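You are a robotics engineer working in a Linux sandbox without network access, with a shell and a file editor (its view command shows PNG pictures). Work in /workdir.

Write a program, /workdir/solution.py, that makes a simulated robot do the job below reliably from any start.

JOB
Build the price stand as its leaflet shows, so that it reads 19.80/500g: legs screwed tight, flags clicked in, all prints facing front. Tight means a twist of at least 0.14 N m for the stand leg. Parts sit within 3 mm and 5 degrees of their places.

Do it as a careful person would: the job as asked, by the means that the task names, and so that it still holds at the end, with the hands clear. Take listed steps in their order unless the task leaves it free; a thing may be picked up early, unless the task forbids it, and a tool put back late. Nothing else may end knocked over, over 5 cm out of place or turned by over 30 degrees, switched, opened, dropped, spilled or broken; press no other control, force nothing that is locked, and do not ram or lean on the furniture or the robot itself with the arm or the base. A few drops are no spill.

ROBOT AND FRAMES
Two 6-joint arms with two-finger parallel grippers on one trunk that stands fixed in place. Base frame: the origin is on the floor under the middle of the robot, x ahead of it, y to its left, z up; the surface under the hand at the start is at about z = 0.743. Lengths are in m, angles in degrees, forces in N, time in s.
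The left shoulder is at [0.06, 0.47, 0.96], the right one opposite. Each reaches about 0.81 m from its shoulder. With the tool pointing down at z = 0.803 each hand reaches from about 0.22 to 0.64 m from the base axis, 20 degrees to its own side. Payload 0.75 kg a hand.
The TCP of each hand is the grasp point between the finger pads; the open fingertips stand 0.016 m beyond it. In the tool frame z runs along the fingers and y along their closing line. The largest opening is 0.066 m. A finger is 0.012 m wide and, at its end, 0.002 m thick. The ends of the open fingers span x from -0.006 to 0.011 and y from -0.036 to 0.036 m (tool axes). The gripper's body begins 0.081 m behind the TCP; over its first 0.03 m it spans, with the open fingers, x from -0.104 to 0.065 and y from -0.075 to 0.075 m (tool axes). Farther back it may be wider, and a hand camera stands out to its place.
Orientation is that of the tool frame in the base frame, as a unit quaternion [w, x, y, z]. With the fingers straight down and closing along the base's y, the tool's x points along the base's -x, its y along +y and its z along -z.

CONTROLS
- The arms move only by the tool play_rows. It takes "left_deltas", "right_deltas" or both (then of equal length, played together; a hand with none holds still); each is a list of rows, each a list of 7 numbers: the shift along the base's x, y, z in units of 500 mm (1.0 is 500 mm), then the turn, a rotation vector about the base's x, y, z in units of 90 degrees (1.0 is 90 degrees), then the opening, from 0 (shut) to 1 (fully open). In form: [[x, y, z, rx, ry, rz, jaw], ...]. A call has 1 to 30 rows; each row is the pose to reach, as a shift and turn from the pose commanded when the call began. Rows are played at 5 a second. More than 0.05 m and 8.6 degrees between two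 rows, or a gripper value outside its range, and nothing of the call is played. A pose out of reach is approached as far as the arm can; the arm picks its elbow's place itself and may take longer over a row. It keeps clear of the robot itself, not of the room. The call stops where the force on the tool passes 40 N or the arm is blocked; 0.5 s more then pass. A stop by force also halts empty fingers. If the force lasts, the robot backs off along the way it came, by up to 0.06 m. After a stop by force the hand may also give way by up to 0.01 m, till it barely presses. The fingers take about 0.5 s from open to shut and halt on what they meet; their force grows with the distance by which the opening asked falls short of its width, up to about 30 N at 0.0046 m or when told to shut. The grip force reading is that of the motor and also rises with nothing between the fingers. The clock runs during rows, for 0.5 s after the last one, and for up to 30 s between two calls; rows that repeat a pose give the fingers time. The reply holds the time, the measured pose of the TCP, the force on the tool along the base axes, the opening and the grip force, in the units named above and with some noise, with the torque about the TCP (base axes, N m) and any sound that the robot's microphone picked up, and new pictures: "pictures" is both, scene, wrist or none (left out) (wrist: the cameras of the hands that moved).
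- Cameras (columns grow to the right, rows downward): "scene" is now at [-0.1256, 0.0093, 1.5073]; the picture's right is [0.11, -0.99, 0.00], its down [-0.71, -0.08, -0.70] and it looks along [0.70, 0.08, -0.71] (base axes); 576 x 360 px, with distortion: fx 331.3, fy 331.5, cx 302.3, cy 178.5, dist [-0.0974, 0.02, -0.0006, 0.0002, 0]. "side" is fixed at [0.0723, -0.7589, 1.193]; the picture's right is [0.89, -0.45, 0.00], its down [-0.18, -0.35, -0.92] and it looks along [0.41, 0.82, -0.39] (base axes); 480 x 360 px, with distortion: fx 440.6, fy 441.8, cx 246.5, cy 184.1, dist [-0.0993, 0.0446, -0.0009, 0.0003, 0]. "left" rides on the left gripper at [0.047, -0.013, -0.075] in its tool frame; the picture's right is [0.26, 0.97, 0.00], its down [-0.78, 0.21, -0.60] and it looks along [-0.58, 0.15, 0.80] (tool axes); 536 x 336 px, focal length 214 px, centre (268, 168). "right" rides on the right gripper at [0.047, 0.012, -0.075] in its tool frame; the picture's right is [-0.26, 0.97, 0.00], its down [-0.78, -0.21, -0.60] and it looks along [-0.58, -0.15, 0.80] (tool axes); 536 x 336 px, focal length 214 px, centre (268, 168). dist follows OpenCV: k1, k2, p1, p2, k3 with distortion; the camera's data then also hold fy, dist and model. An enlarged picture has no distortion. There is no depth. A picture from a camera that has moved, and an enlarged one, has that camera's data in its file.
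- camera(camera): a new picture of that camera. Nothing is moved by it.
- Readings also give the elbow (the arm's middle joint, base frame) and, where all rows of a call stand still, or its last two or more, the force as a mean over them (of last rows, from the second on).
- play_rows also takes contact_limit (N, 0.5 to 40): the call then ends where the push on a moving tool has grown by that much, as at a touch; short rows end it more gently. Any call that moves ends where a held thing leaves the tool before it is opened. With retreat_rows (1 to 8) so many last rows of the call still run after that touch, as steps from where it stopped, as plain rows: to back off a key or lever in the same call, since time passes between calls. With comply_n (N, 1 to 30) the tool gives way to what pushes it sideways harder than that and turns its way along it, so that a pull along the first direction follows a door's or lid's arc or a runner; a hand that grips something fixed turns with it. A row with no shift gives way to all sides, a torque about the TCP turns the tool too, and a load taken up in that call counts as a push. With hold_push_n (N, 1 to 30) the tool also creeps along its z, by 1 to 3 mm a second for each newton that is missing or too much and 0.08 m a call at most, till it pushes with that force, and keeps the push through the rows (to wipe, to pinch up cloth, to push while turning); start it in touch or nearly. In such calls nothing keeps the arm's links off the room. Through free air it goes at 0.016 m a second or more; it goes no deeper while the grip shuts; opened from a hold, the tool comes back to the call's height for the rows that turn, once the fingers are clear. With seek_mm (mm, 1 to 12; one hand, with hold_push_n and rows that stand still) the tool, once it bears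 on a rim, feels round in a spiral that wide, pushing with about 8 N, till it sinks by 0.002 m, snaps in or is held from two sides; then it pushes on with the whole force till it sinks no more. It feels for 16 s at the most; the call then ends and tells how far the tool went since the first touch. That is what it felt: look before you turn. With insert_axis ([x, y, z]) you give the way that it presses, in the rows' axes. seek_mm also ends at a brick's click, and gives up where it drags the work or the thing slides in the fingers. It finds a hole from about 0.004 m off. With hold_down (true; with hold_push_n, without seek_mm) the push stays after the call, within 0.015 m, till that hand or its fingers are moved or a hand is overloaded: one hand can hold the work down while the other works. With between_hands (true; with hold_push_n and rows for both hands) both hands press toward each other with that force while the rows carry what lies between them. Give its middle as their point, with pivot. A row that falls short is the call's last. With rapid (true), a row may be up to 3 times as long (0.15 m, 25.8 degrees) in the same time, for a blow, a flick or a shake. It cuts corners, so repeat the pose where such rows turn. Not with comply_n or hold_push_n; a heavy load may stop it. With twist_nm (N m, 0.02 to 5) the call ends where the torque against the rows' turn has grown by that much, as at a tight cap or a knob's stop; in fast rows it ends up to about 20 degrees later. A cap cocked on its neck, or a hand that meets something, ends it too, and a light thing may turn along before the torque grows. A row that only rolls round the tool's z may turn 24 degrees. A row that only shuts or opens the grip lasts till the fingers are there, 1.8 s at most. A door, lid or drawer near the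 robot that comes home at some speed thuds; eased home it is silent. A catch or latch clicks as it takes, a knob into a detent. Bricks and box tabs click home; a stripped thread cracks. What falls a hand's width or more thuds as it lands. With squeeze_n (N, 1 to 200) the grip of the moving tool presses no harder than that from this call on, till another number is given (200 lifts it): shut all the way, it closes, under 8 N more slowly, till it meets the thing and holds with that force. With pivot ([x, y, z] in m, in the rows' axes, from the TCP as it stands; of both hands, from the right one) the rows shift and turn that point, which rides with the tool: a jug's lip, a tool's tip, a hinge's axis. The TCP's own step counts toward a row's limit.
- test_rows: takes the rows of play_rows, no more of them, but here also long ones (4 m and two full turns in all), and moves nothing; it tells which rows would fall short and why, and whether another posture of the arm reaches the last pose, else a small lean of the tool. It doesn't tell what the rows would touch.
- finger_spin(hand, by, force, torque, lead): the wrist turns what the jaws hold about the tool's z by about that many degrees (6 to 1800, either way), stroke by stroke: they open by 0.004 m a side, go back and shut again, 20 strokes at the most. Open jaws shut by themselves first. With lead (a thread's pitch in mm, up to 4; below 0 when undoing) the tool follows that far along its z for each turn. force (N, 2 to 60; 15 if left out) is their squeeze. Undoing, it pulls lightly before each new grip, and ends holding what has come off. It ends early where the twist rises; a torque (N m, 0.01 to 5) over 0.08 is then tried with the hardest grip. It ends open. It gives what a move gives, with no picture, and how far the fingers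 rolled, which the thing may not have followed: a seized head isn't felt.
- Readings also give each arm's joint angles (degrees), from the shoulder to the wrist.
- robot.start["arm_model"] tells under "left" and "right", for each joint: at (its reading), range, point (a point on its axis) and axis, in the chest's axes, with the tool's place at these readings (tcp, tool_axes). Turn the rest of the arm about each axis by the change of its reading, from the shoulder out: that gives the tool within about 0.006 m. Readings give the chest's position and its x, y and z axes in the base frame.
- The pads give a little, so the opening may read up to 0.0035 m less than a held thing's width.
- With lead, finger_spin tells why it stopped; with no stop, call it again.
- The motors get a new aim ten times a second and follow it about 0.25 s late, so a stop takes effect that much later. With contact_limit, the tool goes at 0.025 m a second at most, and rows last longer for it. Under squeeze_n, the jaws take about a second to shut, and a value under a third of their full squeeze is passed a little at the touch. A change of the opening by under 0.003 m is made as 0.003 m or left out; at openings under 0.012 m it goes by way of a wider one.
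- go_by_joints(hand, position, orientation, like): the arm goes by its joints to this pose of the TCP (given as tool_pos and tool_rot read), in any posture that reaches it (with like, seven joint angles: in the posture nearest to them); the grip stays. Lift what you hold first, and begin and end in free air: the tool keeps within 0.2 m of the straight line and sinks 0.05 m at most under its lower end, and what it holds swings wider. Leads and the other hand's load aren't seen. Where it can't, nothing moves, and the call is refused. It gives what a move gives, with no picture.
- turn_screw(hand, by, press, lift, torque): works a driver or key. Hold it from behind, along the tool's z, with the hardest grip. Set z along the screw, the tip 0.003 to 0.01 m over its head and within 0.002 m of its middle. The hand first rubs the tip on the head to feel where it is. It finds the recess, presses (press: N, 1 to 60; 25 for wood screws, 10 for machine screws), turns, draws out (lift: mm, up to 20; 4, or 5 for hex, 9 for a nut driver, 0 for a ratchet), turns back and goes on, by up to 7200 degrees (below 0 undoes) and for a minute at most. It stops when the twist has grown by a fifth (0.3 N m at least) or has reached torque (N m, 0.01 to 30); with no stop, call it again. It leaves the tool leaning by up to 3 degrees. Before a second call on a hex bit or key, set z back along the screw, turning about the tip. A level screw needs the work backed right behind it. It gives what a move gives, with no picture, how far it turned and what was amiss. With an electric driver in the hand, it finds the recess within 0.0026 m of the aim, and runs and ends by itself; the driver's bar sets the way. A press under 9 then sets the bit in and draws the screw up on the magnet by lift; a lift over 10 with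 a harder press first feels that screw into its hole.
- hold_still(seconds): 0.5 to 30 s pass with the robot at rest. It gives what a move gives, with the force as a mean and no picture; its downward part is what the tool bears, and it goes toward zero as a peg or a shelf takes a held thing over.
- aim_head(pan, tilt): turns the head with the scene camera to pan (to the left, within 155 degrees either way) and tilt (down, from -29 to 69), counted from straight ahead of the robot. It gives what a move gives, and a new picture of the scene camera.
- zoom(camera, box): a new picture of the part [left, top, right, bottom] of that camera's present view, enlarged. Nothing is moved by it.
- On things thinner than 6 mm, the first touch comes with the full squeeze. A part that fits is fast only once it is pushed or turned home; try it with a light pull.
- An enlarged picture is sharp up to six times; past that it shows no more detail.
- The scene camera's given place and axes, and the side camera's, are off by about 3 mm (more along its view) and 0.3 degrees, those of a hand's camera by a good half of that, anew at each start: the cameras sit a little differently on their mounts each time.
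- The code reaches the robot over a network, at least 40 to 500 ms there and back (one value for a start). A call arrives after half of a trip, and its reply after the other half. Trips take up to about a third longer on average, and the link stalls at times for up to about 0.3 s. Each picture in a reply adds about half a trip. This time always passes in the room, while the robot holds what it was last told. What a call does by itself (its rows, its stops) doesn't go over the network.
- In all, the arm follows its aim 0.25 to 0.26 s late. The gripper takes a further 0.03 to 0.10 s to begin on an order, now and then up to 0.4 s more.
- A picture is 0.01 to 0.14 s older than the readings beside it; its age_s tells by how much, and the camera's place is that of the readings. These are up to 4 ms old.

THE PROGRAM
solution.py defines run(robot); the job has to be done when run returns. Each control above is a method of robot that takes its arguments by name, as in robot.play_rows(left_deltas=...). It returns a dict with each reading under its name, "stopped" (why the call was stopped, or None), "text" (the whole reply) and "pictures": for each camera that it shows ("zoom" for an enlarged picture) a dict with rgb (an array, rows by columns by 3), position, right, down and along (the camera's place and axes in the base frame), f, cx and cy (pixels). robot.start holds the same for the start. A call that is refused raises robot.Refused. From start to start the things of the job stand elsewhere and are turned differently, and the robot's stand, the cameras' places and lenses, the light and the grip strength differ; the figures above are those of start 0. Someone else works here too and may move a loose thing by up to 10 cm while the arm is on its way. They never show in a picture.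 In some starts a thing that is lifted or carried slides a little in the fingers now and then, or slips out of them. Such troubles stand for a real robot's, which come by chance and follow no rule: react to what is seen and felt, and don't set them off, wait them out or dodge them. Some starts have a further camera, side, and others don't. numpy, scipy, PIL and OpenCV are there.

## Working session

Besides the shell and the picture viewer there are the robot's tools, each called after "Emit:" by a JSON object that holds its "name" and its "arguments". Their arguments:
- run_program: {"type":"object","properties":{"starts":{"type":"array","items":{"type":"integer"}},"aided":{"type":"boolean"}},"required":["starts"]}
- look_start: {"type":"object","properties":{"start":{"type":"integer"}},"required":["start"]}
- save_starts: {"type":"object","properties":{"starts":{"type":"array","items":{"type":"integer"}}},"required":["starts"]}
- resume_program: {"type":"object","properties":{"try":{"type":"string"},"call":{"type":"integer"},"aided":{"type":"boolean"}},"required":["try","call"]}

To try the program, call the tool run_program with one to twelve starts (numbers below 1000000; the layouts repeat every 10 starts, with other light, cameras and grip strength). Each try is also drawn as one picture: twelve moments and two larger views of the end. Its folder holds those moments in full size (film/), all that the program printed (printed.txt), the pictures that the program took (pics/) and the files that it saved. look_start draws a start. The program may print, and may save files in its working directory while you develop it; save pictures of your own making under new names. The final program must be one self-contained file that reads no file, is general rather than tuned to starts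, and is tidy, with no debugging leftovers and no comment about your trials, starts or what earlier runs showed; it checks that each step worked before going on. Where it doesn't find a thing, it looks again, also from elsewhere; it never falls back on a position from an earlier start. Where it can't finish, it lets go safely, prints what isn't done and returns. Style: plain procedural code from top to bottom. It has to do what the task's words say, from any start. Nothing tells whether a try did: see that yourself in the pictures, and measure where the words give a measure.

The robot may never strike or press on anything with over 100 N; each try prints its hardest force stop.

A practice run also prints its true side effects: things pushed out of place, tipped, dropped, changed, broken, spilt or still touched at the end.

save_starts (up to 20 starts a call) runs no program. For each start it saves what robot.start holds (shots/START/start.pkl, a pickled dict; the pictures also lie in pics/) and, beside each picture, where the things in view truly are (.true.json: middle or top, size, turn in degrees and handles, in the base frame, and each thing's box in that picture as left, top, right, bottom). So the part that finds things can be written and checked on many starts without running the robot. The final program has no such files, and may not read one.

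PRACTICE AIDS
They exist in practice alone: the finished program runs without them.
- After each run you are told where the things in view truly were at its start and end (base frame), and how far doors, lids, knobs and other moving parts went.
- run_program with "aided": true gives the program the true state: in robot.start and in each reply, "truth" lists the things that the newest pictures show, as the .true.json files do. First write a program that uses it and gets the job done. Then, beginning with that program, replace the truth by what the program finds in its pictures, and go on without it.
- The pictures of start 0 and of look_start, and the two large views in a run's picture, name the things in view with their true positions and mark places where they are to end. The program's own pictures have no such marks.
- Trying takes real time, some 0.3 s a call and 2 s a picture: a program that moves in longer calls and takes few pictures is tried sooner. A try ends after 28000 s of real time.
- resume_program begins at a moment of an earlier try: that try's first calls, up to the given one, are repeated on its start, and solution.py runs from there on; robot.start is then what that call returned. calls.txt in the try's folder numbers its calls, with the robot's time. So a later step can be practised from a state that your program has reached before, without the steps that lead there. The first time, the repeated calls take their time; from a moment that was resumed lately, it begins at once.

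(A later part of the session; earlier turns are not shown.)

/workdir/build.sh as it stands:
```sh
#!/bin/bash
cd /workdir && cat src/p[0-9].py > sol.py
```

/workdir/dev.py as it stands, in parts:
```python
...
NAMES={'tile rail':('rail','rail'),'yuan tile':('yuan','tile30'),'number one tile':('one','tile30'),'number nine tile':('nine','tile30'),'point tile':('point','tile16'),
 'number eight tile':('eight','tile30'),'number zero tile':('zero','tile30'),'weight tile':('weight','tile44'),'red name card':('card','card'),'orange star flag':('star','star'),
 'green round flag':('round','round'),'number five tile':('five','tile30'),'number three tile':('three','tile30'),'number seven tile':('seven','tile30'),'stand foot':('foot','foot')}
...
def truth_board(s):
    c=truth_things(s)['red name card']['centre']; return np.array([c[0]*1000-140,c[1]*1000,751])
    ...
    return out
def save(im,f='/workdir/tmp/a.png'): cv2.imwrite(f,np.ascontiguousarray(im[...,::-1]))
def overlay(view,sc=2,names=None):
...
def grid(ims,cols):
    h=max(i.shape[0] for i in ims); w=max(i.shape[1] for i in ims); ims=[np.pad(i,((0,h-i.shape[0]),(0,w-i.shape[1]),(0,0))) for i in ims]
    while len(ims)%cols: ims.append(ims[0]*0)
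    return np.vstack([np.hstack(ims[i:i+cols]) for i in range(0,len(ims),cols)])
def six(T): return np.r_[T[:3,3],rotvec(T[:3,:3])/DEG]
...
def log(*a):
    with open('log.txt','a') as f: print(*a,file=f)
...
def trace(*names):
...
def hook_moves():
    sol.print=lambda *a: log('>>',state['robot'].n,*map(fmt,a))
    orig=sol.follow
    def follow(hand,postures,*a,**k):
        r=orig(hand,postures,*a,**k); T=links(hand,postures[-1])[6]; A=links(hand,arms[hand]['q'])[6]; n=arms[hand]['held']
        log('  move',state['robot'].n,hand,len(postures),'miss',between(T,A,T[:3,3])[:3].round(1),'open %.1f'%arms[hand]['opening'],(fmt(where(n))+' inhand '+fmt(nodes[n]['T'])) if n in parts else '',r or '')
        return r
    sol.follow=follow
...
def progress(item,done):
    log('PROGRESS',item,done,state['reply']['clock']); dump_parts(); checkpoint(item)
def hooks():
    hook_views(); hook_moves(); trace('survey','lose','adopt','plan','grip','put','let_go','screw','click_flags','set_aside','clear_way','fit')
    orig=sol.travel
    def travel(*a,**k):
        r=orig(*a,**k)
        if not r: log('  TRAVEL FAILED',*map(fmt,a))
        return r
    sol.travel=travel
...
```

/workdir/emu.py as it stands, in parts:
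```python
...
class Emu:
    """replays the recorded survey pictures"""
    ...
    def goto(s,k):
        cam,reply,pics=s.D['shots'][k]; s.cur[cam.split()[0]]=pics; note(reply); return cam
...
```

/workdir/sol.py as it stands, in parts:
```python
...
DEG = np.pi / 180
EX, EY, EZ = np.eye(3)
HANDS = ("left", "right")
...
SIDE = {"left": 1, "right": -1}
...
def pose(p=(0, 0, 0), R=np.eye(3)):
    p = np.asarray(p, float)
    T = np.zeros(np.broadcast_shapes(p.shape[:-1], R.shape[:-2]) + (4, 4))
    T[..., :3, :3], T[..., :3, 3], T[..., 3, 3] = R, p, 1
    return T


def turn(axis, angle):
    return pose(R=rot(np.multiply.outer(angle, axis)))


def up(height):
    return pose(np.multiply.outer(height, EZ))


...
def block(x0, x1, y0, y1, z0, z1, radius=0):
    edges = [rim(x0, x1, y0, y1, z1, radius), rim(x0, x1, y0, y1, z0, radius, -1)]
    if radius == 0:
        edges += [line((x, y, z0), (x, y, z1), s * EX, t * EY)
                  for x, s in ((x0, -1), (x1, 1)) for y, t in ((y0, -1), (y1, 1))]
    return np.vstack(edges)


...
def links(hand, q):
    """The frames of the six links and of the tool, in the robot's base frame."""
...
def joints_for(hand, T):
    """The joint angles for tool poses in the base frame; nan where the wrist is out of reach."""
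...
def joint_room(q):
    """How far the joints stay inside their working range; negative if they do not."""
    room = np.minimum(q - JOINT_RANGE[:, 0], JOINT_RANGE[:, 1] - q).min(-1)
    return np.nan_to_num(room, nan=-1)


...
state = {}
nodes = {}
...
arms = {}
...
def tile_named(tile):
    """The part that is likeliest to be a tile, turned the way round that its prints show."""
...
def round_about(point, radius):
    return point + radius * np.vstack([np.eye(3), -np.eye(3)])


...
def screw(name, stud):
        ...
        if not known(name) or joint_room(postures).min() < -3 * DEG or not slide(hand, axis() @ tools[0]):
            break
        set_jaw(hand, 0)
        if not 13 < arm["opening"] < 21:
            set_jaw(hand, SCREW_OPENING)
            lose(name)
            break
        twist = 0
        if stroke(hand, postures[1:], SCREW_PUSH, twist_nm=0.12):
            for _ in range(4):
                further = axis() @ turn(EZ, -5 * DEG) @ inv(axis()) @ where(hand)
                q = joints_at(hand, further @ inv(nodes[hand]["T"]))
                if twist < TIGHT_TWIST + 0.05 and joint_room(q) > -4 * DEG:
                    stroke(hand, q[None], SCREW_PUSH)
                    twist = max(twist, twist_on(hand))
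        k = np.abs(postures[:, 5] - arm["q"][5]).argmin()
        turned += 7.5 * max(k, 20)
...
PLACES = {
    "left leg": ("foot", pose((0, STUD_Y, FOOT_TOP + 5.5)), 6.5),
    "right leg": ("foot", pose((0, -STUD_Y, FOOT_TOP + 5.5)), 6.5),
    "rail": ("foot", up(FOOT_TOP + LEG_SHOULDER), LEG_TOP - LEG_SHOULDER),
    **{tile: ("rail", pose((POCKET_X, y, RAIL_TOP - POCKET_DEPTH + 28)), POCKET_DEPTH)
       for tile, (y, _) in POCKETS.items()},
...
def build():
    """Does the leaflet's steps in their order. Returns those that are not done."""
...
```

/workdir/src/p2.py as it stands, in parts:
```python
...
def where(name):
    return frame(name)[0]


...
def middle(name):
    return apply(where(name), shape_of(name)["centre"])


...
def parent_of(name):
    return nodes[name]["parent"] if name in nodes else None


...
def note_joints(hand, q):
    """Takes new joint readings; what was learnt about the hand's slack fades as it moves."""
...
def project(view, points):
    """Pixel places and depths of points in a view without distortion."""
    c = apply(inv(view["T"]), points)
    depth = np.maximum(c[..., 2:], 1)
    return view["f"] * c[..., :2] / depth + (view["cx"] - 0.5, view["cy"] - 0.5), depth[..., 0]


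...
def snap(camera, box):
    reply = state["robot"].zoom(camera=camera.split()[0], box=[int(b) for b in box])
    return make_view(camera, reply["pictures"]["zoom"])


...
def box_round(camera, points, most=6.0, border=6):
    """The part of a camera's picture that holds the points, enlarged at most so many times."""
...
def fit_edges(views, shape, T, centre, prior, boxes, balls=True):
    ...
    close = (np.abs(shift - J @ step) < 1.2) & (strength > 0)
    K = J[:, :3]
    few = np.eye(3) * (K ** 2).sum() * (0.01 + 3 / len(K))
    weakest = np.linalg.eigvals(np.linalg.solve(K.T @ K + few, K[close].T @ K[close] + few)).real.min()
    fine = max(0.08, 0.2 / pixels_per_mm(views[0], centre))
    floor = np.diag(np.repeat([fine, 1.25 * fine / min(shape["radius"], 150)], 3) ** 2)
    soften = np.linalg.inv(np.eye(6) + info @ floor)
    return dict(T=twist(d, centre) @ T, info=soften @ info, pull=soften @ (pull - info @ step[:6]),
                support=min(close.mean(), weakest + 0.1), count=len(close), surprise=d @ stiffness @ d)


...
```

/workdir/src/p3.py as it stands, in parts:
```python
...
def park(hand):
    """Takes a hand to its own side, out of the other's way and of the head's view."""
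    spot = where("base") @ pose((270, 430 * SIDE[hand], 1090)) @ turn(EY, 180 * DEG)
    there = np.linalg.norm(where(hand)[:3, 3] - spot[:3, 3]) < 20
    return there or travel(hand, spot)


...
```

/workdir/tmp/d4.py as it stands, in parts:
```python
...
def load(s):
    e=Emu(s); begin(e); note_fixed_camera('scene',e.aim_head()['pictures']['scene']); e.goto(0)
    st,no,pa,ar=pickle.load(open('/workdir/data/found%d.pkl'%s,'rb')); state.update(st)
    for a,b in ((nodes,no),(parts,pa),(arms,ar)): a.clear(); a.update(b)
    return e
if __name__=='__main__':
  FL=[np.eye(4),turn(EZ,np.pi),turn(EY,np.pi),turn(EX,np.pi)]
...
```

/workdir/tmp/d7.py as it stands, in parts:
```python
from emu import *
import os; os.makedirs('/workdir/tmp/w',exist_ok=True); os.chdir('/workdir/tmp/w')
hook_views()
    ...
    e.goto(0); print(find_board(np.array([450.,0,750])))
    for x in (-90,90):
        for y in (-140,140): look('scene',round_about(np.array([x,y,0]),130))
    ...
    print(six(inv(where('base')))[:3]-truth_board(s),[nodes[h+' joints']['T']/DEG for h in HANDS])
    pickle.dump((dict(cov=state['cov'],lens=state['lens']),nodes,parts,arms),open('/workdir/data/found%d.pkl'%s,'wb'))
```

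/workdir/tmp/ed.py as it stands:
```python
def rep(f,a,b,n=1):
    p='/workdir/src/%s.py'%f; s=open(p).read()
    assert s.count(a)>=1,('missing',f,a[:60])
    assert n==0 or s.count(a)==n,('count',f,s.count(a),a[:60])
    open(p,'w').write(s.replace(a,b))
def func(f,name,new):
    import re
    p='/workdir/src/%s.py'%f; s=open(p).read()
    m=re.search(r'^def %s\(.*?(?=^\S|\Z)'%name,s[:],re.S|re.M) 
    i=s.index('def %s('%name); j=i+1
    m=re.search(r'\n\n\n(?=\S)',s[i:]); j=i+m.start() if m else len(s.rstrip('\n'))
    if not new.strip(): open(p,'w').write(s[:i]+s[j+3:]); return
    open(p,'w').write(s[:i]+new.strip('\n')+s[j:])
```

Emit:
{"name": "run_program", "arguments": {"starts": [40,42,43,45,48]}}

```text
start 40: the program ran to its end; ended at 11 s after 10 calls; force stops 0; side effects: none; picture: runs/019_start40/film.png
truly, at the start (base frame, m): tile rail middle [0.535, -0.01, 0.768], turned -90.0 degrees; yuan tile middle [0.656, -0.183, 0.748], turned -71.0 degrees; number one tile middle [0.309, -0.016, 0.779], turned 177.0 degrees; number nine tile middle [0.382, -0.298, 0.771], turned -136.0 degrees; point tile middle [0.571, -0.235, 0.78], turned -90.0 degrees; number eight tile middle [0.599, 0.136, 0.779], turned -174.0 degrees; number zero tile middle [0.625, -0.064, 0.771], turned -108.0 degrees; weight tile middle [0.455, 0.215, 0.78], turned -90.0 degrees; red name card middle [0.595, -0.01, 0.814], turned -90.0 degrees; stand leg middle [0.354, 0.127, 0.762], turned -173.0 degrees; stand leg middle [0.355, -0.165, 0.782], turned -90.0 degrees; orange star flag middle [0.33, 0.05, 0.832], turned -90.0 degrees; green round flag middle [0.33, -0.07, 0.831], turned -90.0 degrees; number five tile middle [0.339, -0.235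, 0.78], turned -90.0 degrees; clear divider middle [0.39, -0.36, 0.79], turned 0.0 degrees; number three tile middle [0.397, 0.215, 0.78], turned -90.0 degrees
truly, at the end (base frame, m): tile rail middle [0.535, -0.01, 0.768], turned -90.0 degrees; yuan tile middle [0.656, -0.183, 0.748], turned -71.0 degrees; number one tile middle [0.309, -0.016, 0.779], turned 177.0 degrees; number nine tile middle [0.382, -0.298, 0.771], turned -136.0 degrees; point tile middle [0.571, -0.235, 0.78], turned -90.0 degrees; number eight tile middle [0.599, 0.136, 0.779], turned -174.0 degrees; number zero tile middle [0.625, -0.064, 0.771], turned -108.0 degrees; weight tile middle [0.455, 0.215, 0.78], turned -90.0 degrees; red name card middle [0.595, -0.01, 0.814], turned -90.0 degrees; stand leg middle [0.354, 0.127, 0.762], turned -173.0 degrees; stand leg middle [0.355, -0.165, 0.782], turned -90.0 degrees; orange star flag middle [0.33, 0.05, 0.832], turned -90.0 degrees; green round flag middle [0.33, -0.07, 0.831], turned -90.0 degrees; clear divider middle [0.39, -0.436, 0.79], turned 0.0 degrees; clear divider middle [0.39, -0.398, 0.79], turned 0.0 degrees; clear divider middle [0.39, -0.474, 0.79], turned 0.0 degrees
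^^^^^^^^^^^^^^^^^^^^^^^^^^^^^^^^^^^^
  File "/workdir/sol.py", line 2251, in <genexpr>
    if not any(find_board(ahead + shift) for shift in ((0, 0, 0), (0, 250, 0), (0, -250, 0), (150, 0, 0))):
               ~~~~~~~~~~^^^^^^^^^^^^^^^
  File "/workdir/sol.py", line 1754, in find_board
    fit = track(view, "board")
  File "/workdir/sol.py", line 833, in track
    shifts = [(LOOSE * (2, 2, 0, 0, 0, 0.7), pose(centre))] * (fit["support"] < 0.6)
             ~~~~~~~~~~~~~~~~~~~~~~~~~~~~~~~~~~~~~~~~~~~~~~~^~~~~~~~~~~~~~~~~~~~~~~~
TypeError: can't multiply sequence by non-int of type 'numpy.bool'

start 42: the program ran to its end; ended at 14 s after 10 calls; force stops 0; side effects: none; picture: runs/019_start42/film.png
truly, at the start (base frame, m): tile rail middle [0.535, 0.04, 0.768], turned -90.0 degrees; yuan tile middle [0.403, -0.245, 0.771], turned 63.0 degrees; number one tile middle [0.583, 0.203, 0.779], turned -119.0 degrees; number nine tile middle [0.417, -0.125, 0.779], turned -20.0 degrees; point tile middle [0.571, -0.185, 0.78], turned -90.0 degrees; number eight tile middle [0.279, -0.034, 0.768], turned 90.0 degrees; number zero tile middle [0.473, -0.24, 0.771], turned -164.0 degrees; weight tile middle [0.455, 0.265, 0.78], turned -90.0 degrees; red name card middle [0.595, 0.04, 0.814], turned -90.0 degrees; stand leg middle [0.329, 0.177, 0.762], turned -153.0 degrees; stand leg middle [0.344, -0.127, 0.762], turned -84.0 degrees; orange star flag middle [0.33, 0.1, 0.832], turned -90.0 degrees; green round flag middle [0.33, -0.02, 0.831], turned -90.0 degrees; number five tile middle [0.339, -0.185, 0.78], turned -90.0 degrees; clear divider middle [0.39, -0.31, 0.79], turned 0.0 degrees; clear divider middle [0.39, -0.348, 0.79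], turned 0.0 degrees
truly, at the end (base frame, m): tile rail middle [0.535, 0.04, 0.768], turned -90.0 degrees; yuan tile middle [0.403, -0.245, 0.771], turned 63.0 degrees; number one tile middle [0.583, 0.203, 0.779], turned -119.0 degrees; number nine tile middle [0.417, -0.125, 0.779], turned -20.0 degrees; point tile middle [0.571, -0.185, 0.78], turned -90.0 degrees; number eight tile middle [0.279, -0.034, 0.768], turned 90.0 degrees; number zero tile middle [0.473, -0.24, 0.771], turned -164.0 degrees; weight tile middle [0.455, 0.265, 0.78], turned -90.0 degrees; red name card middle [0.595, 0.04, 0.814], turned -90.0 degrees; stand leg middle [0.329, 0.177, 0.762], turned -153.0 degrees; stand leg middle [0.344, -0.127, 0.762], turned -84.0 degrees; orange star flag middle [0.33, 0.1, 0.832], turned -90.0 degrees; green round flag middle [0.33, -0.02, 0.831], turned -90.0 degrees; clear divider middle [0.39, -0.424, 0.79], turned 0.0 degrees; clear divider middle [0.39, -0.386, 0.79], turned 0.0 degrees; purple price tag middle [0.335, -0.5, 0.768], turned -90.0 degrees
^^^^^^^^^^^^^^^^^^^^^^^^^^^^^^^^^^^^
  File "/workdir/sol.py", line 2251, in <genexpr>
    if not any(find_board(ahead + shift) for shift in ((0, 0, 0), (0, 250, 0), (0, -250, 0), (150, 0, 0))):
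               ~~~~~~~~~~^^^^^^^^^^^^^^^
  File "/workdir/sol.py", line 1754, in find_board
    fit = track(view, "board")
  File "/workdir/sol.py", line 833, in track
    shifts = [(LOOSE * (2, 2, 0, 0, 0, 0.7), pose(centre))] * (fit["support"] < 0.6)
             ~~~~~~~~~~~~~~~~~~~~~~~~~~~~~~~~~~~~~~~~~~~~~~~^~~~~~~~~~~~~~~~~~~~~~~~
TypeError: can't multiply sequence by non-int of type 'numpy.bool'

start 43: the program ran to its end; ended at 11 s after 10 calls; force stops 0; side effects: none; picture: runs/019_start43/film.png
truly, at the start (base frame, m): tile rail middle [0.535, -0.01, 0.768], turned -90.0 degrees; yuan tile middle [0.529, -0.32, 0.764], turned 161.0 degrees; number one tile middle [0.36, 0.278, 0.771], turned -127.0 degrees; number nine tile middle [0.303, -0.171, 0.779], turned 91.0 degrees; point tile middle [0.571, -0.235, 0.78], turned -90.0 degrees; number eight tile middle [0.251, 0.133, 0.745], turned 91.0 degrees; number zero tile middle [0.657, -0.208, 0.748], turned -79.0 degrees; weight tile middle [0.455, 0.215, 0.78], turned -90.0 degrees; red name card middle [0.595, -0.01, 0.814], turned -90.0 degrees; stand leg middle [0.355, 0.145, 0.782], turned -90.0 degrees; stand leg middle [0.355, -0.165, 0.782], turned -90.0 degrees; orange star flag middle [0.33, 0.05, 0.832], turned -90.0 degrees; green round flag middle [0.33, -0.07, 0.831], turned -90.0 degrees; number three tile middle [0.397, 0.215, 0.78], turned -90.0 degrees; stand foot middle [0.43, -0.01, 0.763], turned -90.0 degrees; parts board middle [0.455, -0.01, 0.756], turned -90.0 degrees
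truly, at the end (base frame, m): tile rail middle [0.535, -0.01, 0.768], turned -90.0 degrees; yuan tile middle [0.529, -0.32, 0.764], turned 161.0 degrees; number one tile middle [0.36, 0.278, 0.771], turned -127.0 degrees; number nine tile middle [0.303, -0.171, 0.779], turned 91.0 degrees; point tile middle [0.571, -0.235, 0.78], turned -90.0 degrees; number eight tile middle [0.251, 0.133, 0.745], turned 91.0 degrees; number zero tile middle [0.657, -0.208, 0.748], turned -79.0 degrees; weight tile middle [0.455, 0.215, 0.78], turned -90.0 degrees; red name card middle [0.595, -0.01, 0.814], turned -90.0 degrees; stand leg middle [0.355, 0.145, 0.782], turned -90.0 degrees; stand leg middle [0.355, -0.165, 0.782], turned -90.0 degrees; orange star flag middle [0.33, 0.05, 0.832], turned -90.0 degrees; green round flag middle [0.33, -0.07, 0.831], turned -90.0 degrees; clear divider middle [0.39, -0.436, 0.79], turned 0.0 degrees; clear divider middle [0.39, -0.398, 0.79], turned 0.0 degrees; clear divider middle [0.39, -0.474, 0.79], turned 0.0 degrees
^^^^^^^^^^^^^^^^^^^^^^^^^^^^^^^^^^^^
  File "/workdir/sol.py", line 2251, in <genexpr>
    if not any(find_board(ahead + shift) for shift in ((0, 0, 0), (0, 250, 0), (0, -250, 0), (150, 0, 0))):
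               ~~~~~~~~~~^^^^^^^^^^^^^^^
  File "/workdir/sol.py", line 1754, in find_board
    fit = track(view, "board")
  File "/workdir/sol.py", line 833, in track
    shifts = [(LOOSE * (2, 2, 0, 0, 0, 0.7), pose(centre))] * (fit["support"] < 0.6)
             ~~~~~~~~~~~~~~~~~~~~~~~~~~~~~~~~~~~~~~~~~~~~~~~^~~~~~~~~~~~~~~~~~~~~~~~
TypeError: can't multiply sequence by non-int of type 'numpy.bool'

start 45: the program ran to its end; ended at 11 s after 10 calls; force stops 0; side effects: none; picture: runs/019_start45/film.png
truly, at the start (base frame, m): tile rail middle [0.535, -0.11, 0.768], turned -90.0 degrees; yuan tile middle [0.504, -0.387, 0.771], turned -22.0 degrees; number one tile middle [0.578, 0.021, 0.779], turned 71.0 degrees; number nine tile middle [0.4, -0.419, 0.76], turned 14.0 degrees; point tile middle [0.571, -0.335, 0.78], turned -90.0 degrees; number eight tile middle [0.434, 0.053, 0.779], turned -72.0 degrees; number zero tile middle [0.431, -0.256, 0.779], turned 119.0 degrees; weight tile middle [0.455, 0.115, 0.78], turned -90.0 degrees; red name card middle [0.595, -0.11, 0.814], turned -90.0 degrees; stand leg middle [0.353, 0.032, 0.762], turned 161.0 degrees; stand leg middle [0.355, -0.265, 0.782], turned -90.0 degrees; orange star flag middle [0.33, -0.05, 0.832], turned -90.0 degrees; green round flag middle [0.33, -0.17, 0.831], turned -90.0 degrees; number three tile middle [0.397, 0.115, 0.78], turned -90.0 degrees; number five tile middle [0.339, -0.335, 0.78], turned -90.0 degrees; stand foot middle [0.43, -0.11, 0.763], turned -90.0 degrees
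truly, at the end (base frame, m): tile rail middle [0.535, -0.11, 0.768], turned -90.0 degrees; yuan tile middle [0.504, -0.387, 0.771], turned -22.0 degrees; number one tile middle [0.578, 0.021, 0.779], turned 71.0 degrees; number nine tile middle [0.4, -0.419, 0.76], turned 14.0 degrees; point tile middle [0.571, -0.335, 0.78], turned -90.0 degrees; number eight tile middle [0.434, 0.053, 0.779], turned -72.0 degrees; number zero tile middle [0.431, -0.256, 0.779], turned 119.0 degrees; weight tile middle [0.455, 0.115, 0.78], turned -90.0 degrees; red name card middle [0.595, -0.11, 0.814], turned -90.0 degrees; stand leg middle [0.353, 0.032, 0.762], turned 161.0 degrees; stand leg middle [0.355, -0.265, 0.782], turned -90.0 degrees; orange star flag middle [0.33, -0.05, 0.832], turned -90.0 degrees; green round flag middle [0.33, -0.17, 0.831], turned -90.0 degrees; clear divider middle [0.39, -0.46, 0.79], turned 0.0 degrees; number five tile middle [0.339, -0.335, 0.78], turned -90.0 degrees; clear divider middle [0.39, -0.498, 0.79], turned 0.0 degrees
^^^^^^^^^^^^^^^^^^^^^^^^^^^^^^^^^^^^
  File "/workdir/sol.py", line 2251, in <genexpr>
    if not any(find_board(ahead + shift) for shift in ((0, 0, 0), (0, 250, 0), (0, -250, 0), (150, 0, 0))):
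               ~~~~~~~~~~^^^^^^^^^^^^^^^
  File "/workdir/sol.py", line 1754, in find_board
    fit = track(view, "board")
  File "/workdir/sol.py", line 833, in track
    shifts = [(LOOSE * (2, 2, 0, 0, 0, 0.7), pose(centre))] * (fit["support"] < 0.6)
             ~~~~~~~~~~~~~~~~~~~~~~~~~~~~~~~~~~~~~~~~~~~~~~~^~~~~~~~~~~~~~~~~~~~~~~~
TypeError: can't multiply sequence by non-int of type 'numpy.bool'

start 48: the program ran to its end; ended at 12 s after 10 calls; force stops 0; side effects: none; picture: runs/019_start48/film.png
truly, at the start (base frame, m): tile rail middle [0.582, 0.061, 0.768], turned 91.0 degrees; yuan tile middle [0.491, -0.185, 0.771], turned 48.0 degrees; number one tile middle [0.607, 0.268, 0.779], turned 5.0 degrees; number nine tile middle [0.417, 0.006, 0.779], turned 101.0 degrees; point tile middle [0.621, -0.135, 0.78], turned -90.0 degrees; number eight tile middle [0.348, 0.299, 0.779], turned 85.0 degrees; number zero tile middle [0.566, -0.208, 0.757], turned -120.0 degrees; weight tile middle [0.505, 0.315, 0.78], turned -90.0 degrees; red name card middle [0.645, 0.09, 0.814], turned -90.0 degrees; stand leg middle [0.404, 0.262, 0.762], turned -72.0 degrees; stand leg middle [0.405, -0.065, 0.782], turned -90.0 degrees; orange star flag middle [0.38, 0.15, 0.832], turned -90.0 degrees; green round flag middle [0.38, 0.03, 0.831], turned -90.0 degrees; number five tile middle [0.389, -0.135, 0.78], turned -90.0 degrees; clear divider middle [0.44, -0.26, 0.79], turned 0.0 degrees; number three tile middle [0.447, 0.315, 0.78], turned -90.0 degrees
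truly, at the end (base frame, m): tile rail middle [0.582, 0.061, 0.768], turned 91.0 degrees; yuan tile middle [0.491, -0.185, 0.771], turned 48.0 degrees; number one tile middle [0.607, 0.268, 0.779], turned 5.0 degrees; number nine tile middle [0.417, 0.006, 0.779], turned 101.0 degrees; point tile middle [0.621, -0.135, 0.78], turned -90.0 degrees; number eight tile middle [0.348, 0.299, 0.779], turned 85.0 degrees; number zero tile middle [0.566, -0.208, 0.757], turned -120.0 degrees; weight tile middle [0.505, 0.315, 0.78], turned -90.0 degrees; red name card middle [0.645, 0.09, 0.814], turned -90.0 degrees; stand leg middle [0.404, 0.262, 0.762], turned -72.0 degrees; stand leg middle [0.405, -0.065, 0.782], turned -90.0 degrees; orange star flag middle [0.38, 0.15, 0.832], turned -90.0 degrees; green round flag middle [0.38, 0.03, 0.831], turned -90.0 degrees; purple price tag middle [0.385, -0.45, 0.768], turned -90.0 degrees; clear divider middle [0.44, -0.374, 0.79], turned 0.0 degrees; green price tag middle [0.433, -0.45, 0.768], turned -90.0 degrees
^^^^^^^^^^^^^^^^^^^^^^^^^^^^^^^^^^^^
  File "/workdir/sol.py", line 2251, in <genexpr>
    if not any(find_board(ahead + shift) for shift in ((0, 0, 0), (0, 250, 0), (0, -250, 0), (150, 0, 0))):
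               ~~~~~~~~~~^^^^^^^^^^^^^^^
  File "/workdir/sol.py", line 1754, in find_board
    fit = track(view, "board")
  File "/workdir/sol.py", line 833, in track
    shifts = [(LOOSE * (2, 2, 0, 0, 0, 0.7), pose(centre))] * (fit["support"] < 0.6)
             ~~~~~~~~~~~~~~~~~~~~~~~~~~~~~~~~~~~~~~~~~~~~~~~^~~~~~~~~~~~~~~~~~~~~~~~
TypeError: can't multiply sequence by non-int of type 'numpy.bool'
```

```bash
cd /workdir && python3 - <<'E'
import sys; sys.path.insert(0,'/workdir/tmp')
from ed import *
rep('p2','support=min(close.mean(), weakest + 0.1), count','support=float(min(close.mean(), weakest + 0.1)), count')
E
sed -i "s/for x in (-90,90):/for x in ():/" tmp/d7.py
cat > tmp/logic.py <<'E'
"""kinematic dry run: perfect robot, no vision"""
from dev import *
import os, traceback
os.makedirs('/workdir/tmp/w',exist_ok=True)
class Bot:
    n=0; Refused=ValueError
    def hold_still(s,**k): return {}
def setup(s):
    st,no,pa,ar=pickle.load(open('/workdir/data/found%d.pkl'%s,'rb'))
    for a,b in ((state,st),(nodes,no),(parts,pa),(arms,ar)): a.clear(); a.update(b)
    state.update(robot=Bot(),snaps=0,knocks=0,search=False,reply=dict(clock=0),progress=lambda i,d:(log('PROGRESS',i,d),OUT.append('%s%s'%(i.replace(' ','')[:5],'' if d else '!!'))))
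    for h in HANDS:
        T=pose((270,430*SIDE[h],1090))@turn(EY,180*DEG); sol.note_joints(h,joints_for(h,T)); arms[h].update(held=None,opening=66,jaw=66,command=None)
OUT=[]; EXPECT=[0]; PLACE={}
def send(commands,**o):
    state['robot'].n+=1; state['reply']['clock']+=1+0.2*len(list(commands.values())[0])
    for h,c in commands.items():
        q=joints_for(h,c[-1]); assert joint_room(q)>-5*DEG,q/DEG
        sol.note_joints(h,q)
        if not arms[h]['held'] or arms[h]['jaw']>0: arms[h]['opening']=arms[h]['jaw']
    if 'twist_nm' in o:
        for n in parts:
            if parent_of(n)=='foot' and n.startswith('leg') and np.linalg.norm(middle(n)-where(list(commands)[0])[:3,3])<60: nodes[n]['T'][2,3]=12.5
        return 'torque'
    if len(commands)==2: state['snaps']+=1
def set_jaw(h,o,**k):
    arms[h]['jaw']=float(np.clip(o,0,66)); arms[h]['opening']=arms[h]['jaw'] or EXPECT[0]-1
sol.send=send; sol.set_jaw=set_jaw; sol.command_for=lambda h,q,*a,**k: links(h,q)[6]
sol.look=lambda *a,**k:{}; sol.all_in_place=lambda: True; sol.twist_on=lambda h:0.3
def survey(*a,**k):
    for h in HANDS: sol.park(h)
    state['search']=False
sol.survey=survey
_grip,_screw,_put,_let=sol.grip,sol.screw,sol.put,sol.let_go
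def grip(n,step): EXPECT[0]=step['width']; OUT.append(step['hand'][0]); return _grip(n,step)
def screw(*a): EXPECT[0]=18; return _screw(*a)
def put(n,parent,place,depth): PLACE[n]=place; return _put(n,parent,place,depth)
def let_go(n,parent):
    _let(n,parent)
    if n in PLACE: nodes[n]['T']=PLACE.pop(n).copy()
    elif n in('star','round'): nodes[n]['T']=PLACES[n][1]@up(-1.6)
sol.grip,sol.screw,sol.put,sol.let_go=grip,screw,put,let_go
hook_moves(); trace('lose','plan','grip','put','screw','click_flags','set_aside','clear_way','fit')
_tr=sol.travel
def travel(*a):
    r=_tr(*a)
    if not r: log('  TRAVEL FAILED',*map(fmt,a)); OUT.append('T?')
    return r
sol.travel=travel
if __name__=='__main__':
    for s in [int(a) for a in sys.argv[1:]] or range(30,40):
        os.makedirs('/workdir/tmp/w/%d'%s,exist_ok=True); os.chdir('/workdir/tmp/w/%d'%s); open('log.txt','w'); setup(s); OUT.clear(); t=time.time()
        try: sol.build()
        except Exception: print(traceback.format_exc()[-700:])
        print(s,' '.join(OUT),'%.0fs'%(time.time()-t),flush=True)
E
./build.sh; (./py tmp/d7.py 30 31 32 33 34 | grep "^3\|Error\|File" | cut -c1-250 > tmp/o1 2>&1 &  ./py tmp/d7.py 35 36 37 38 39 | grep "^3\|Error\|File" | cut -c1-250 > tmp/o2 2>&1; wait); cat tmp/o1 tmp/o2; (./py tmp/logic.py 30 31 32 33 34 > tmp/o1 2>&1 & ./py tmp/logic.py 35 36 37 38 39 > tmp/o2 2>&1; wait); cat tmp/o1 tmp/o2
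```

```text
30 [('yuan', 1, 0), ('one', 0, 0), ('nine', 0, 1), ('point', 0, 0), ('eight', 0, 0), ('zero', 0, 1), ('weight', 0, 0), ('three', 0, 1), ('five', 0, 1), ('seven', 0, 1)] 36s
31 [('yuan', 0, 0), ('one', 0, 0), ('nine', 1, 1), ('point', 0, 0), ('eight', 1, 0), ('zero', 0, 0), ('weight', 0, 1), ('three', 0, 1), ('five', 0, 0), ('seven', 0, 1)] 36s
32 [('yuan', 1, 0), ('one', 1, 1), ('nine', 0, 0), ('point', 0, 0), ('eight', 0, 0), ('zero', 1, 1), ('weight', 0, 0), ('three', 0, 1), ('five', 0, 0), ('seven', 0, 0)] 34s
33 [('yuan', 0, 7), ('one', 4, 0), ('nine', 0, 0), ('point', 0, 0), ('eight', 0, 0), ('zero', 1, 0), ('weight', 0, 0), ('three', 0, 1), ('five', 0, 0), ('seven', 0, 0)] 31s
34 [('yuan', 0, 0), ('one', 0, 0), ('nine', 3, 18), ('point', 0, 0), ('eight', 1, 1), ('zero', 0, 0), ('weight', 0, 0), ('three', 0, 1), ('five', 0, 0), ('seven', 0, 0)] 31s
35 [('yuan', 0, 0), ('one', 0, 1), ('nine', 6, 174), ('point', 0, 0), ('eight', 0, 0), ('zero', 0, 0), ('weight', 0, 0), ('three', 0, 1), ('five', 0, 0), ('seven', 0, 5)] 36s
36 [('yuan', 0, 1), ('one', 1, 1), ('nine', 0, 0), ('point', 0, 0), ('eight', 0, 0), ('zero', 1, 179), ('weight', 0, 0), ('three', 0, 1), ('five', 0, 0), ('seven', 0, 1)] 34s
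37 [('yuan', 0, 0), ('one', 1, 0), ('nine', 0, 0), ('point', 0, 0), ('eight', 0, 1), ('zero', 4, 0), ('weight', 0, 1), ('three', 0, 1), ('five', 0, 1), ('seven', 0, 2)] 37s
38 [('yuan', 0, 1), ('one', 1, 0), ('nine', 0, 0), ('point', 0, 0), ('eight', 0, 0), ('zero', 1, 17), ('weight', 0, 0), ('three', 0, 1), ('five', 0, 0), ('seven', 0, 1)] 35s
39 [('yuan', 1, 1), ('one', 0, 0), ('nine', 0, 0), ('point', 0, 1), ('eight', 0, 0), ('zero', 0, 0), ('weight', 0, 0), ('three', 0, 1), ('five', 0, 0), ('seven', 0, 1)] 31s
30 l l leftl r right r rail r r r yuan r one r nine r point l r eight l r r zero l weigh r card l star r round l r click 32s
31 l l leftl r r right r rail r l yuan l l l l one r nine r point l eight r zero l weigh r card l star r round l r click 33s
32 l l leftl r right l rail r yuan l one r r nine r point r l eight r zero l weigh l card l star r round l r click 13s
33 l leftl r right r rail r r l yuan l one r nine r point l l l l eight r r r r zero l weigh r card l star r round l r click 64s
34 l leftl r r r right r l rail l yuan l one nine!! 8s
35 r l r leftl r right r r rail r yuan l l one r r r nine r point r eight r zero l r weigh r card l star r round l r click 29s
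36 l leftl r right r rail r r yuan l l one l nine r point l eight zero!! 12s
37 l leftl r right r rail r yuan l one r nine r point l l eight r zero l r weigh r card l star r round l r click 13s
38 l l leftl r right r rail!! 4s
39 l l leftl r right l rail l yuan l one r nine r point l eight r zero l weigh l card l star r round l r click 8s
```

```bash
cd /workdir && for s in 34 36 38; do echo == $s; grep -v "^  move" tmp/w/$s/log.txt | cut -c1-170 | awk '/PROGRESS/{n=0; buf=""; if($NF=="False"){printf "%s", last; exit}; last=""; next} {if(n++<9) last=last $0 "\n"}'; done
cat > tmp/v1.py <<'E'
from emu import *
ims=[]
for s,pt in((34,(-20,-310,0)),(36,(130,-310,0)),(38,(70,0,0)),(33,(-190,140,0)),(33,(190,-200,0)),(31,(100,200,0))):
    e=Emu(s); st,no,pa,ar=pickle.load(open('/workdir/data/found%d.pkl'%s,'rb'))
    for a,b in ((state,st),(nodes,no),(parts,pa),(arms,ar)): a.clear(); a.update(b)
    state.update(robot=e,snaps=0); e.goto(0)
    name={34:'nine',36:'zero',31:'one'}.get(s)
    if name: pt=middle(tile_named(name)); print(s,name,six(where(tile_named(name))))
    ims.append(overlay(snap('scene',box_round('scene',round_about(np.array(pt,float),200 if s==38 else 110))),1.2))
save(grid(ims,2))
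E
./py tmp/v1.py
```

```text
== 34
# 91 t=303 fit nine
## 91 t=303 plan tile30 7 [-33.7  33.7 110.2   0.1   0.3   0. ]
## 91 plan -> None cpu 0
## 91 t=303 clear_way tile30 7 nine
### 91 t=303 plan tile30 7 [-33.7  33.7 110.2   0.1   0.3   0. ] [tile16]
### 91 plan -> None cpu 0
### 91 t=303 plan tile30 7 [-33.7  33.7 110.2   0.1   0.3   0. ] [star]
### 91 plan -> None cpu 0
### 91 t=303 plan tile30 7 [-33.7  33.7 110.2   0.1   0.3   0. ] [round]
== 36
# 112 t=344 fit zero
## 112 t=344 plan tile30 7 [-33.7 -54.1 110.3   0.    0.4  -0. ]
## 112 plan -> None cpu 0
## 112 t=344 clear_way tile30 7 zero
### 112 t=344 plan tile30 7 [-33.7 -54.1 110.3   0.    0.4  -0. ] [round]
### 112 plan -> None cpu 0
### 112 t=344 plan tile30 7 [-33.7 -54.1 110.3   0.    0.4  -0. ] [star]
### 112 plan -> None cpu 0
### 112 t=344 plan tile30 7 [-33.7 -54.1 110.3   0.    0.4  -0. ] [card]
== 38
# 41 t=144 set_aside tile30 2 [[[ 25.    0.1 -48.5  -0.2  -0.2  -0.2] [ 22. 153.  48.]] [[  34.5    0.1 -117.5   -0.2   -0.2   -0.2] [  6.5 120.   21. ]]]
## 41 t=144 plan tile30 2 [-34.3  33.4 110.6   0.2   0.2   0.2]
## 41 plan -> {hand=right tool=[ -87.   -89.1   59.3 -122.2   99.5   32.2] width=10.00 cost=7.51 target=[-135. -140.   28.    0.    0.   90.] final=False} cpu 1
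## 41 t=144 grip tile30 2 {hand=right tool=[ -87.   -89.1   59.3 -122.2   99.5   32.2] width=10.00 cost=7.51 target=[-135. -140.   28.    0.    0.   90.] final=False}
## 45 grip -> True cpu 0
## 46 t=160 plan tile30 2 [-34.3  33.4 110.6   0.2   0.2   0.2]
## 46 plan -> {hand=right tool=[ -86.9  -89.1   94.4 -122.2   99.5   32.2] width=10.00 cost=8.82 target=[-135. -140.   28.    0.    0.   90.] final=False} cpu 0
## 46 t=160 put tile30 2 board [-135. -140.   28.    0.    0.   90.] 0
## 51 put -> True cpu 1
34 nine [ 148.7  -313.99   12.94   28.43   60.88  -81.72]
36 zero [ 176.07 -319.48   -6.     72.34  -67.14   73.53]
31 one [204.08 222.27  -3.08  -4.45  89.86   5.  ]
```

View /workdir/tmp/a.png

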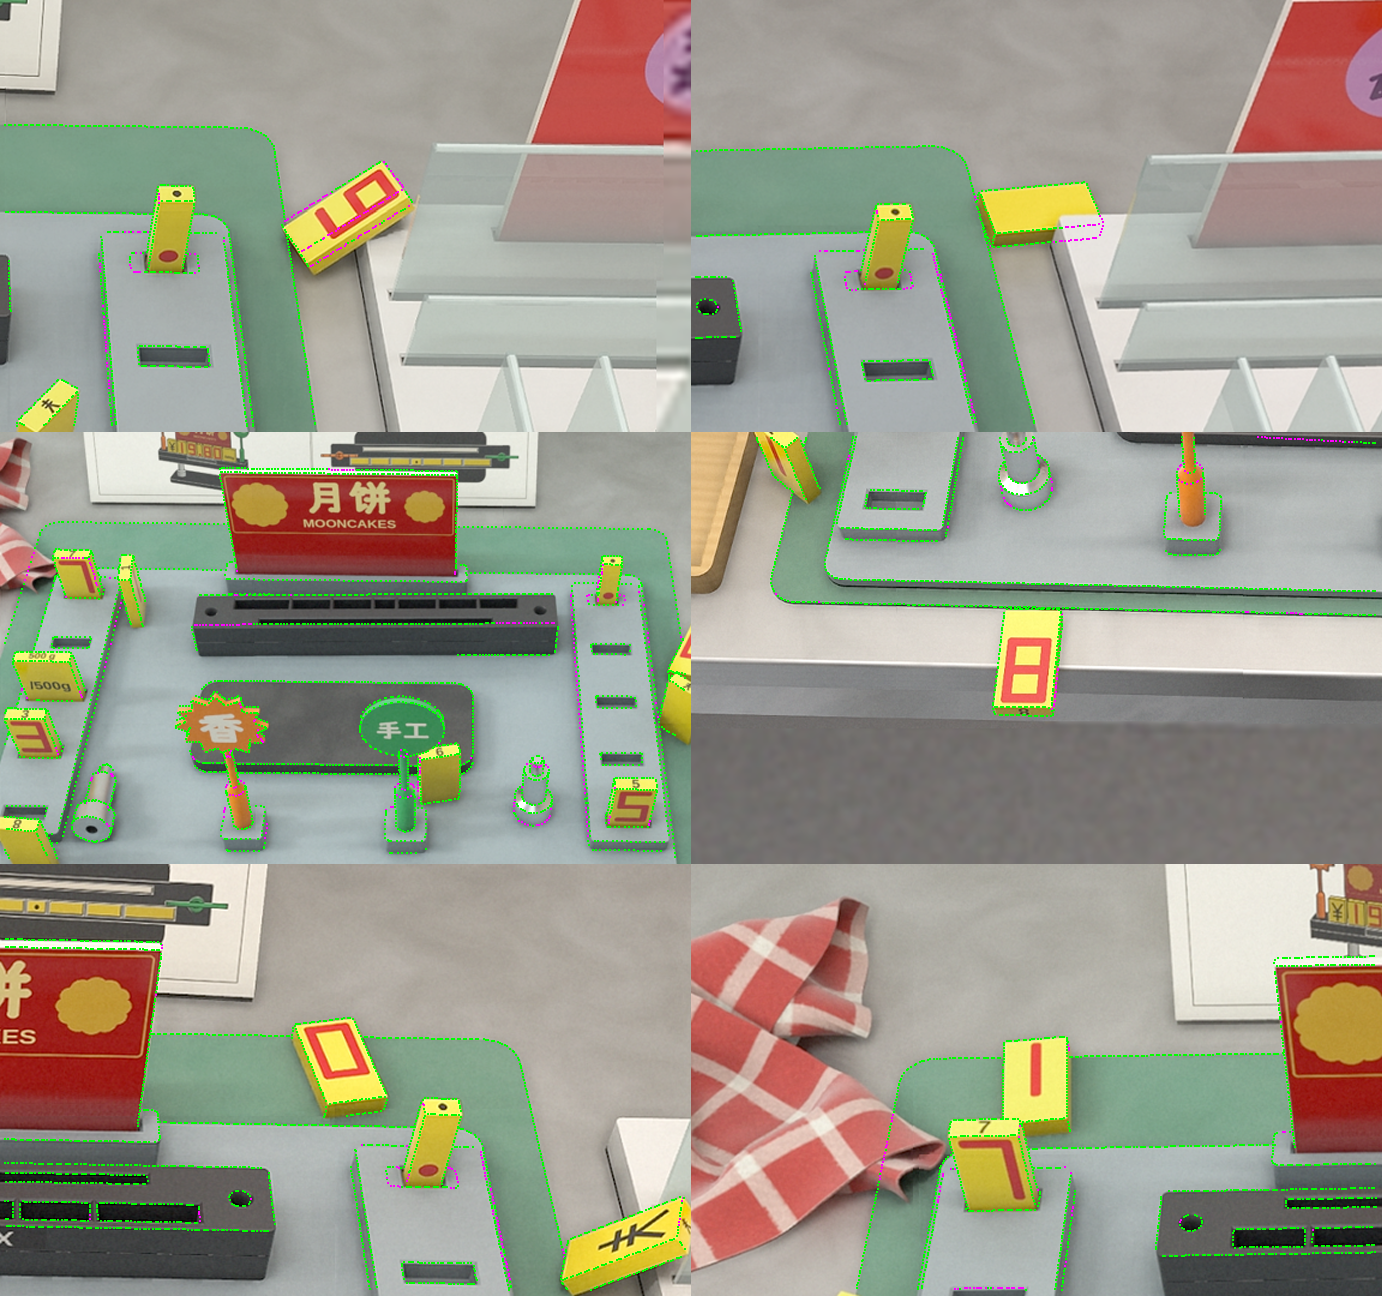

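```bash
cd /workdir && cat > tmp/v2.py <<'E'
from dev import *
for s in range(10):
    o=truth_board(s); seen={}
    for f in glob.glob(f'/workdir/shots/{s}/pics/*.true.json')+glob.glob(f'/workdir/shots/{s+10}/pics/*.true.json'):
        for t in json.load(open(f))['things']:
            if t['name'] not in NAMES and t['name'] not in('stand leg','parts board'):
                c=(np.array(t.get('centre',t.get('top')))*1000-o).round(); seen[t['name'],tuple(c)]=(np.array(t.get('size',[0]))*1000,t.get('yaw'))
    print(s,[(k[0][:12],[int(x) for x in k[1]],[int(x) for x in v[0]],v[1]) for k,v in seen.items() if 'tag' not in k[0] and not('divider' in k[0] and k[1][1]<-360)])
E
./py tmp/v2.py | cut -c1-700
```

```text
0 [('clear divide', [-65, -350, 39], [132, 4, 88], 0.0)]
1 []
2 [('clear divide', [-65, -350, 39], [132, 4, 88], 0.0)]
3 []
4 [('clear divide', [-65, -350, 39], [132, 4, 88], 0.0)]
5 [('clear divide', [-65, -350, 39], [132, 4, 88], 0.0)]
6 []
7 []
8 [('clear divide', [-65, -350, 39], [132, 4, 88], 0.0)]
9 []
```

```bash
cd /workdir && cat > tmp/v3.py <<'E'
from emu import *
BIN=np.array([(-150,150,-560,-322,-11,6),(-131,1,-352,-348,-5,83),(38,42,-560,-335,0,50),(88,92,-560,-335,0,100),(128,132,-560,-385,0,170)],float)
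if os.path.exists('tmp/bin.npy'): BIN=np.load('tmp/bin.npy')
def wire(v,sc):
    im=cv2.resize((255*(v['rgb']/255.)**1.3).astype(np.uint8),None,fx=sc,fy=sc,interpolation=cv2.INTER_CUBIC)
    for b,c in zip(BIN,[(255,0,0),(0,0,255),(0,160,0),(255,0,255),(0,0,0),(255,128,0)]):
        px,d=project(v,block(*b)[::3,:3])
        for p in px[d>20]: cv2.circle(im,tuple(int(x) for x in (p+0.5)*sc),1,c,-1)
    return im
ims=[]
for s in (39,35):
    e=Emu(s); st,no,pa,ar=pickle.load(open('/workdir/data/found%d.pkl'%s,'rb'))
    for a,b in ((state,st),(nodes,no),(parts,pa),(arms,ar)): a.clear(); a.update(b)
    state.update(robot=e,snaps=0)
    for k in (0,2):
        cam=e.goto(k); v=snap(cam,box_round(cam,round_about(np.array((30,-390,30),float),190)) if k==0 else (0,0,536,336)); ims.append(wire(v,1.3))
save(grid(ims,2))
E
sed -i '1a import os' tmp/v3.py; ./py tmp/v3.py
```

```text
(no output)
```

View /workdir/tmp/a.png

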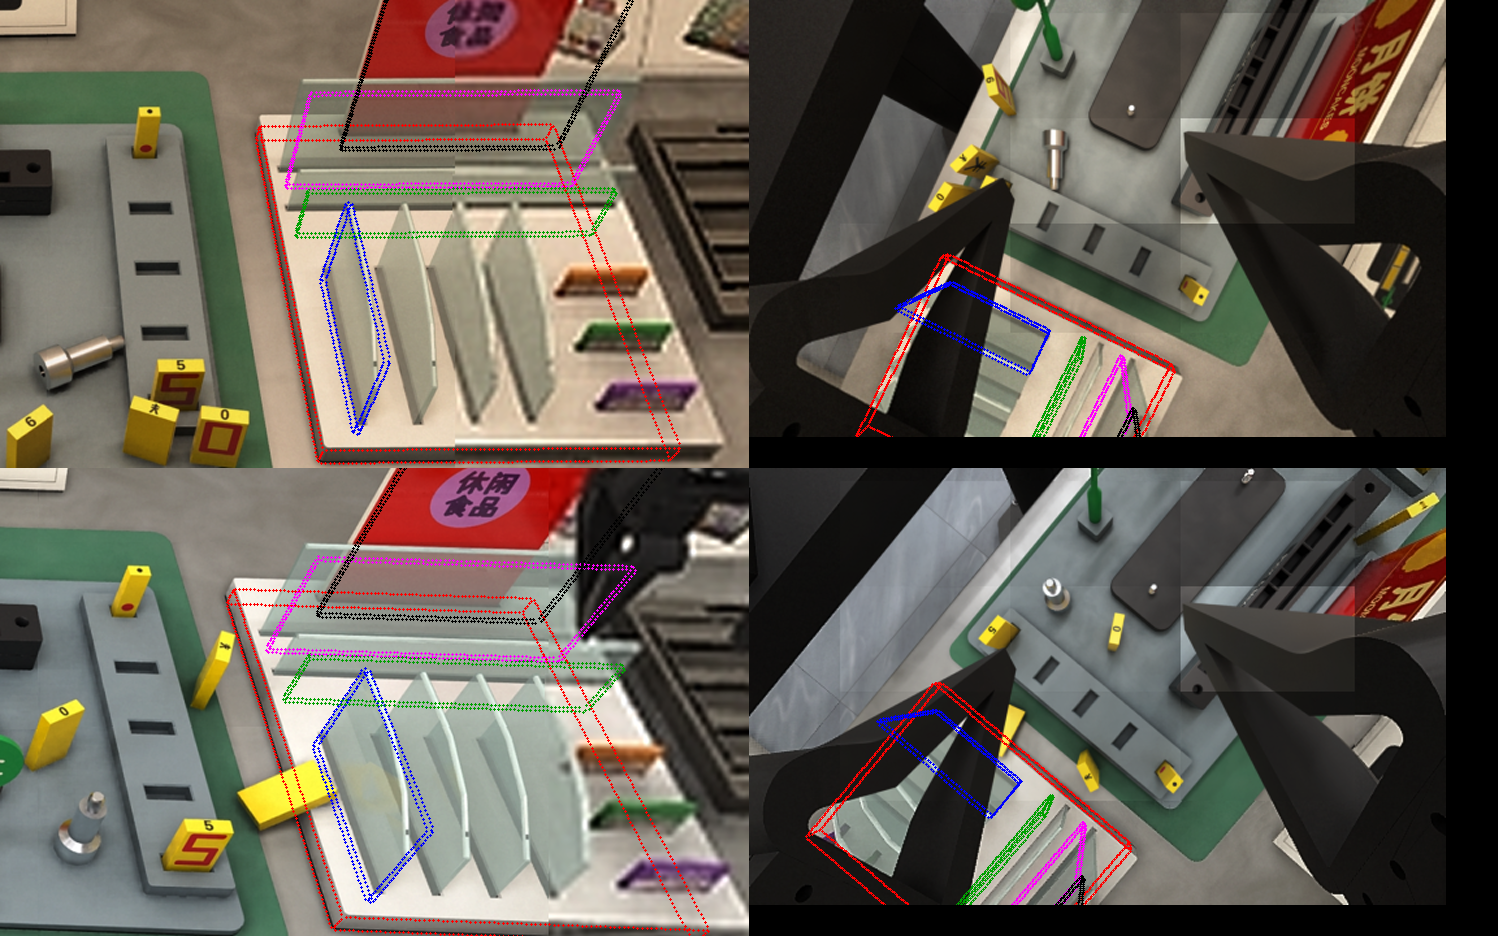

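```bash
cd /workdir && python3 -c "
import numpy as np
np.save('tmp/bin.npy',np.array([(-150,160,-600,-322,-11,6),(-131,1,-352,-348,-5,83),(62,66,-560,-333,6,45),(102,106,-590,-330,6,99),(141,145,-530,-380,6,170)],float))"
sed -i 's/round_about(np.array((30,-390,30),float),190)/round_about(np.array((90,-410,70),float),190)/' tmp/v3.py; ./py tmp/v3.py
```

```text
(no output)
```

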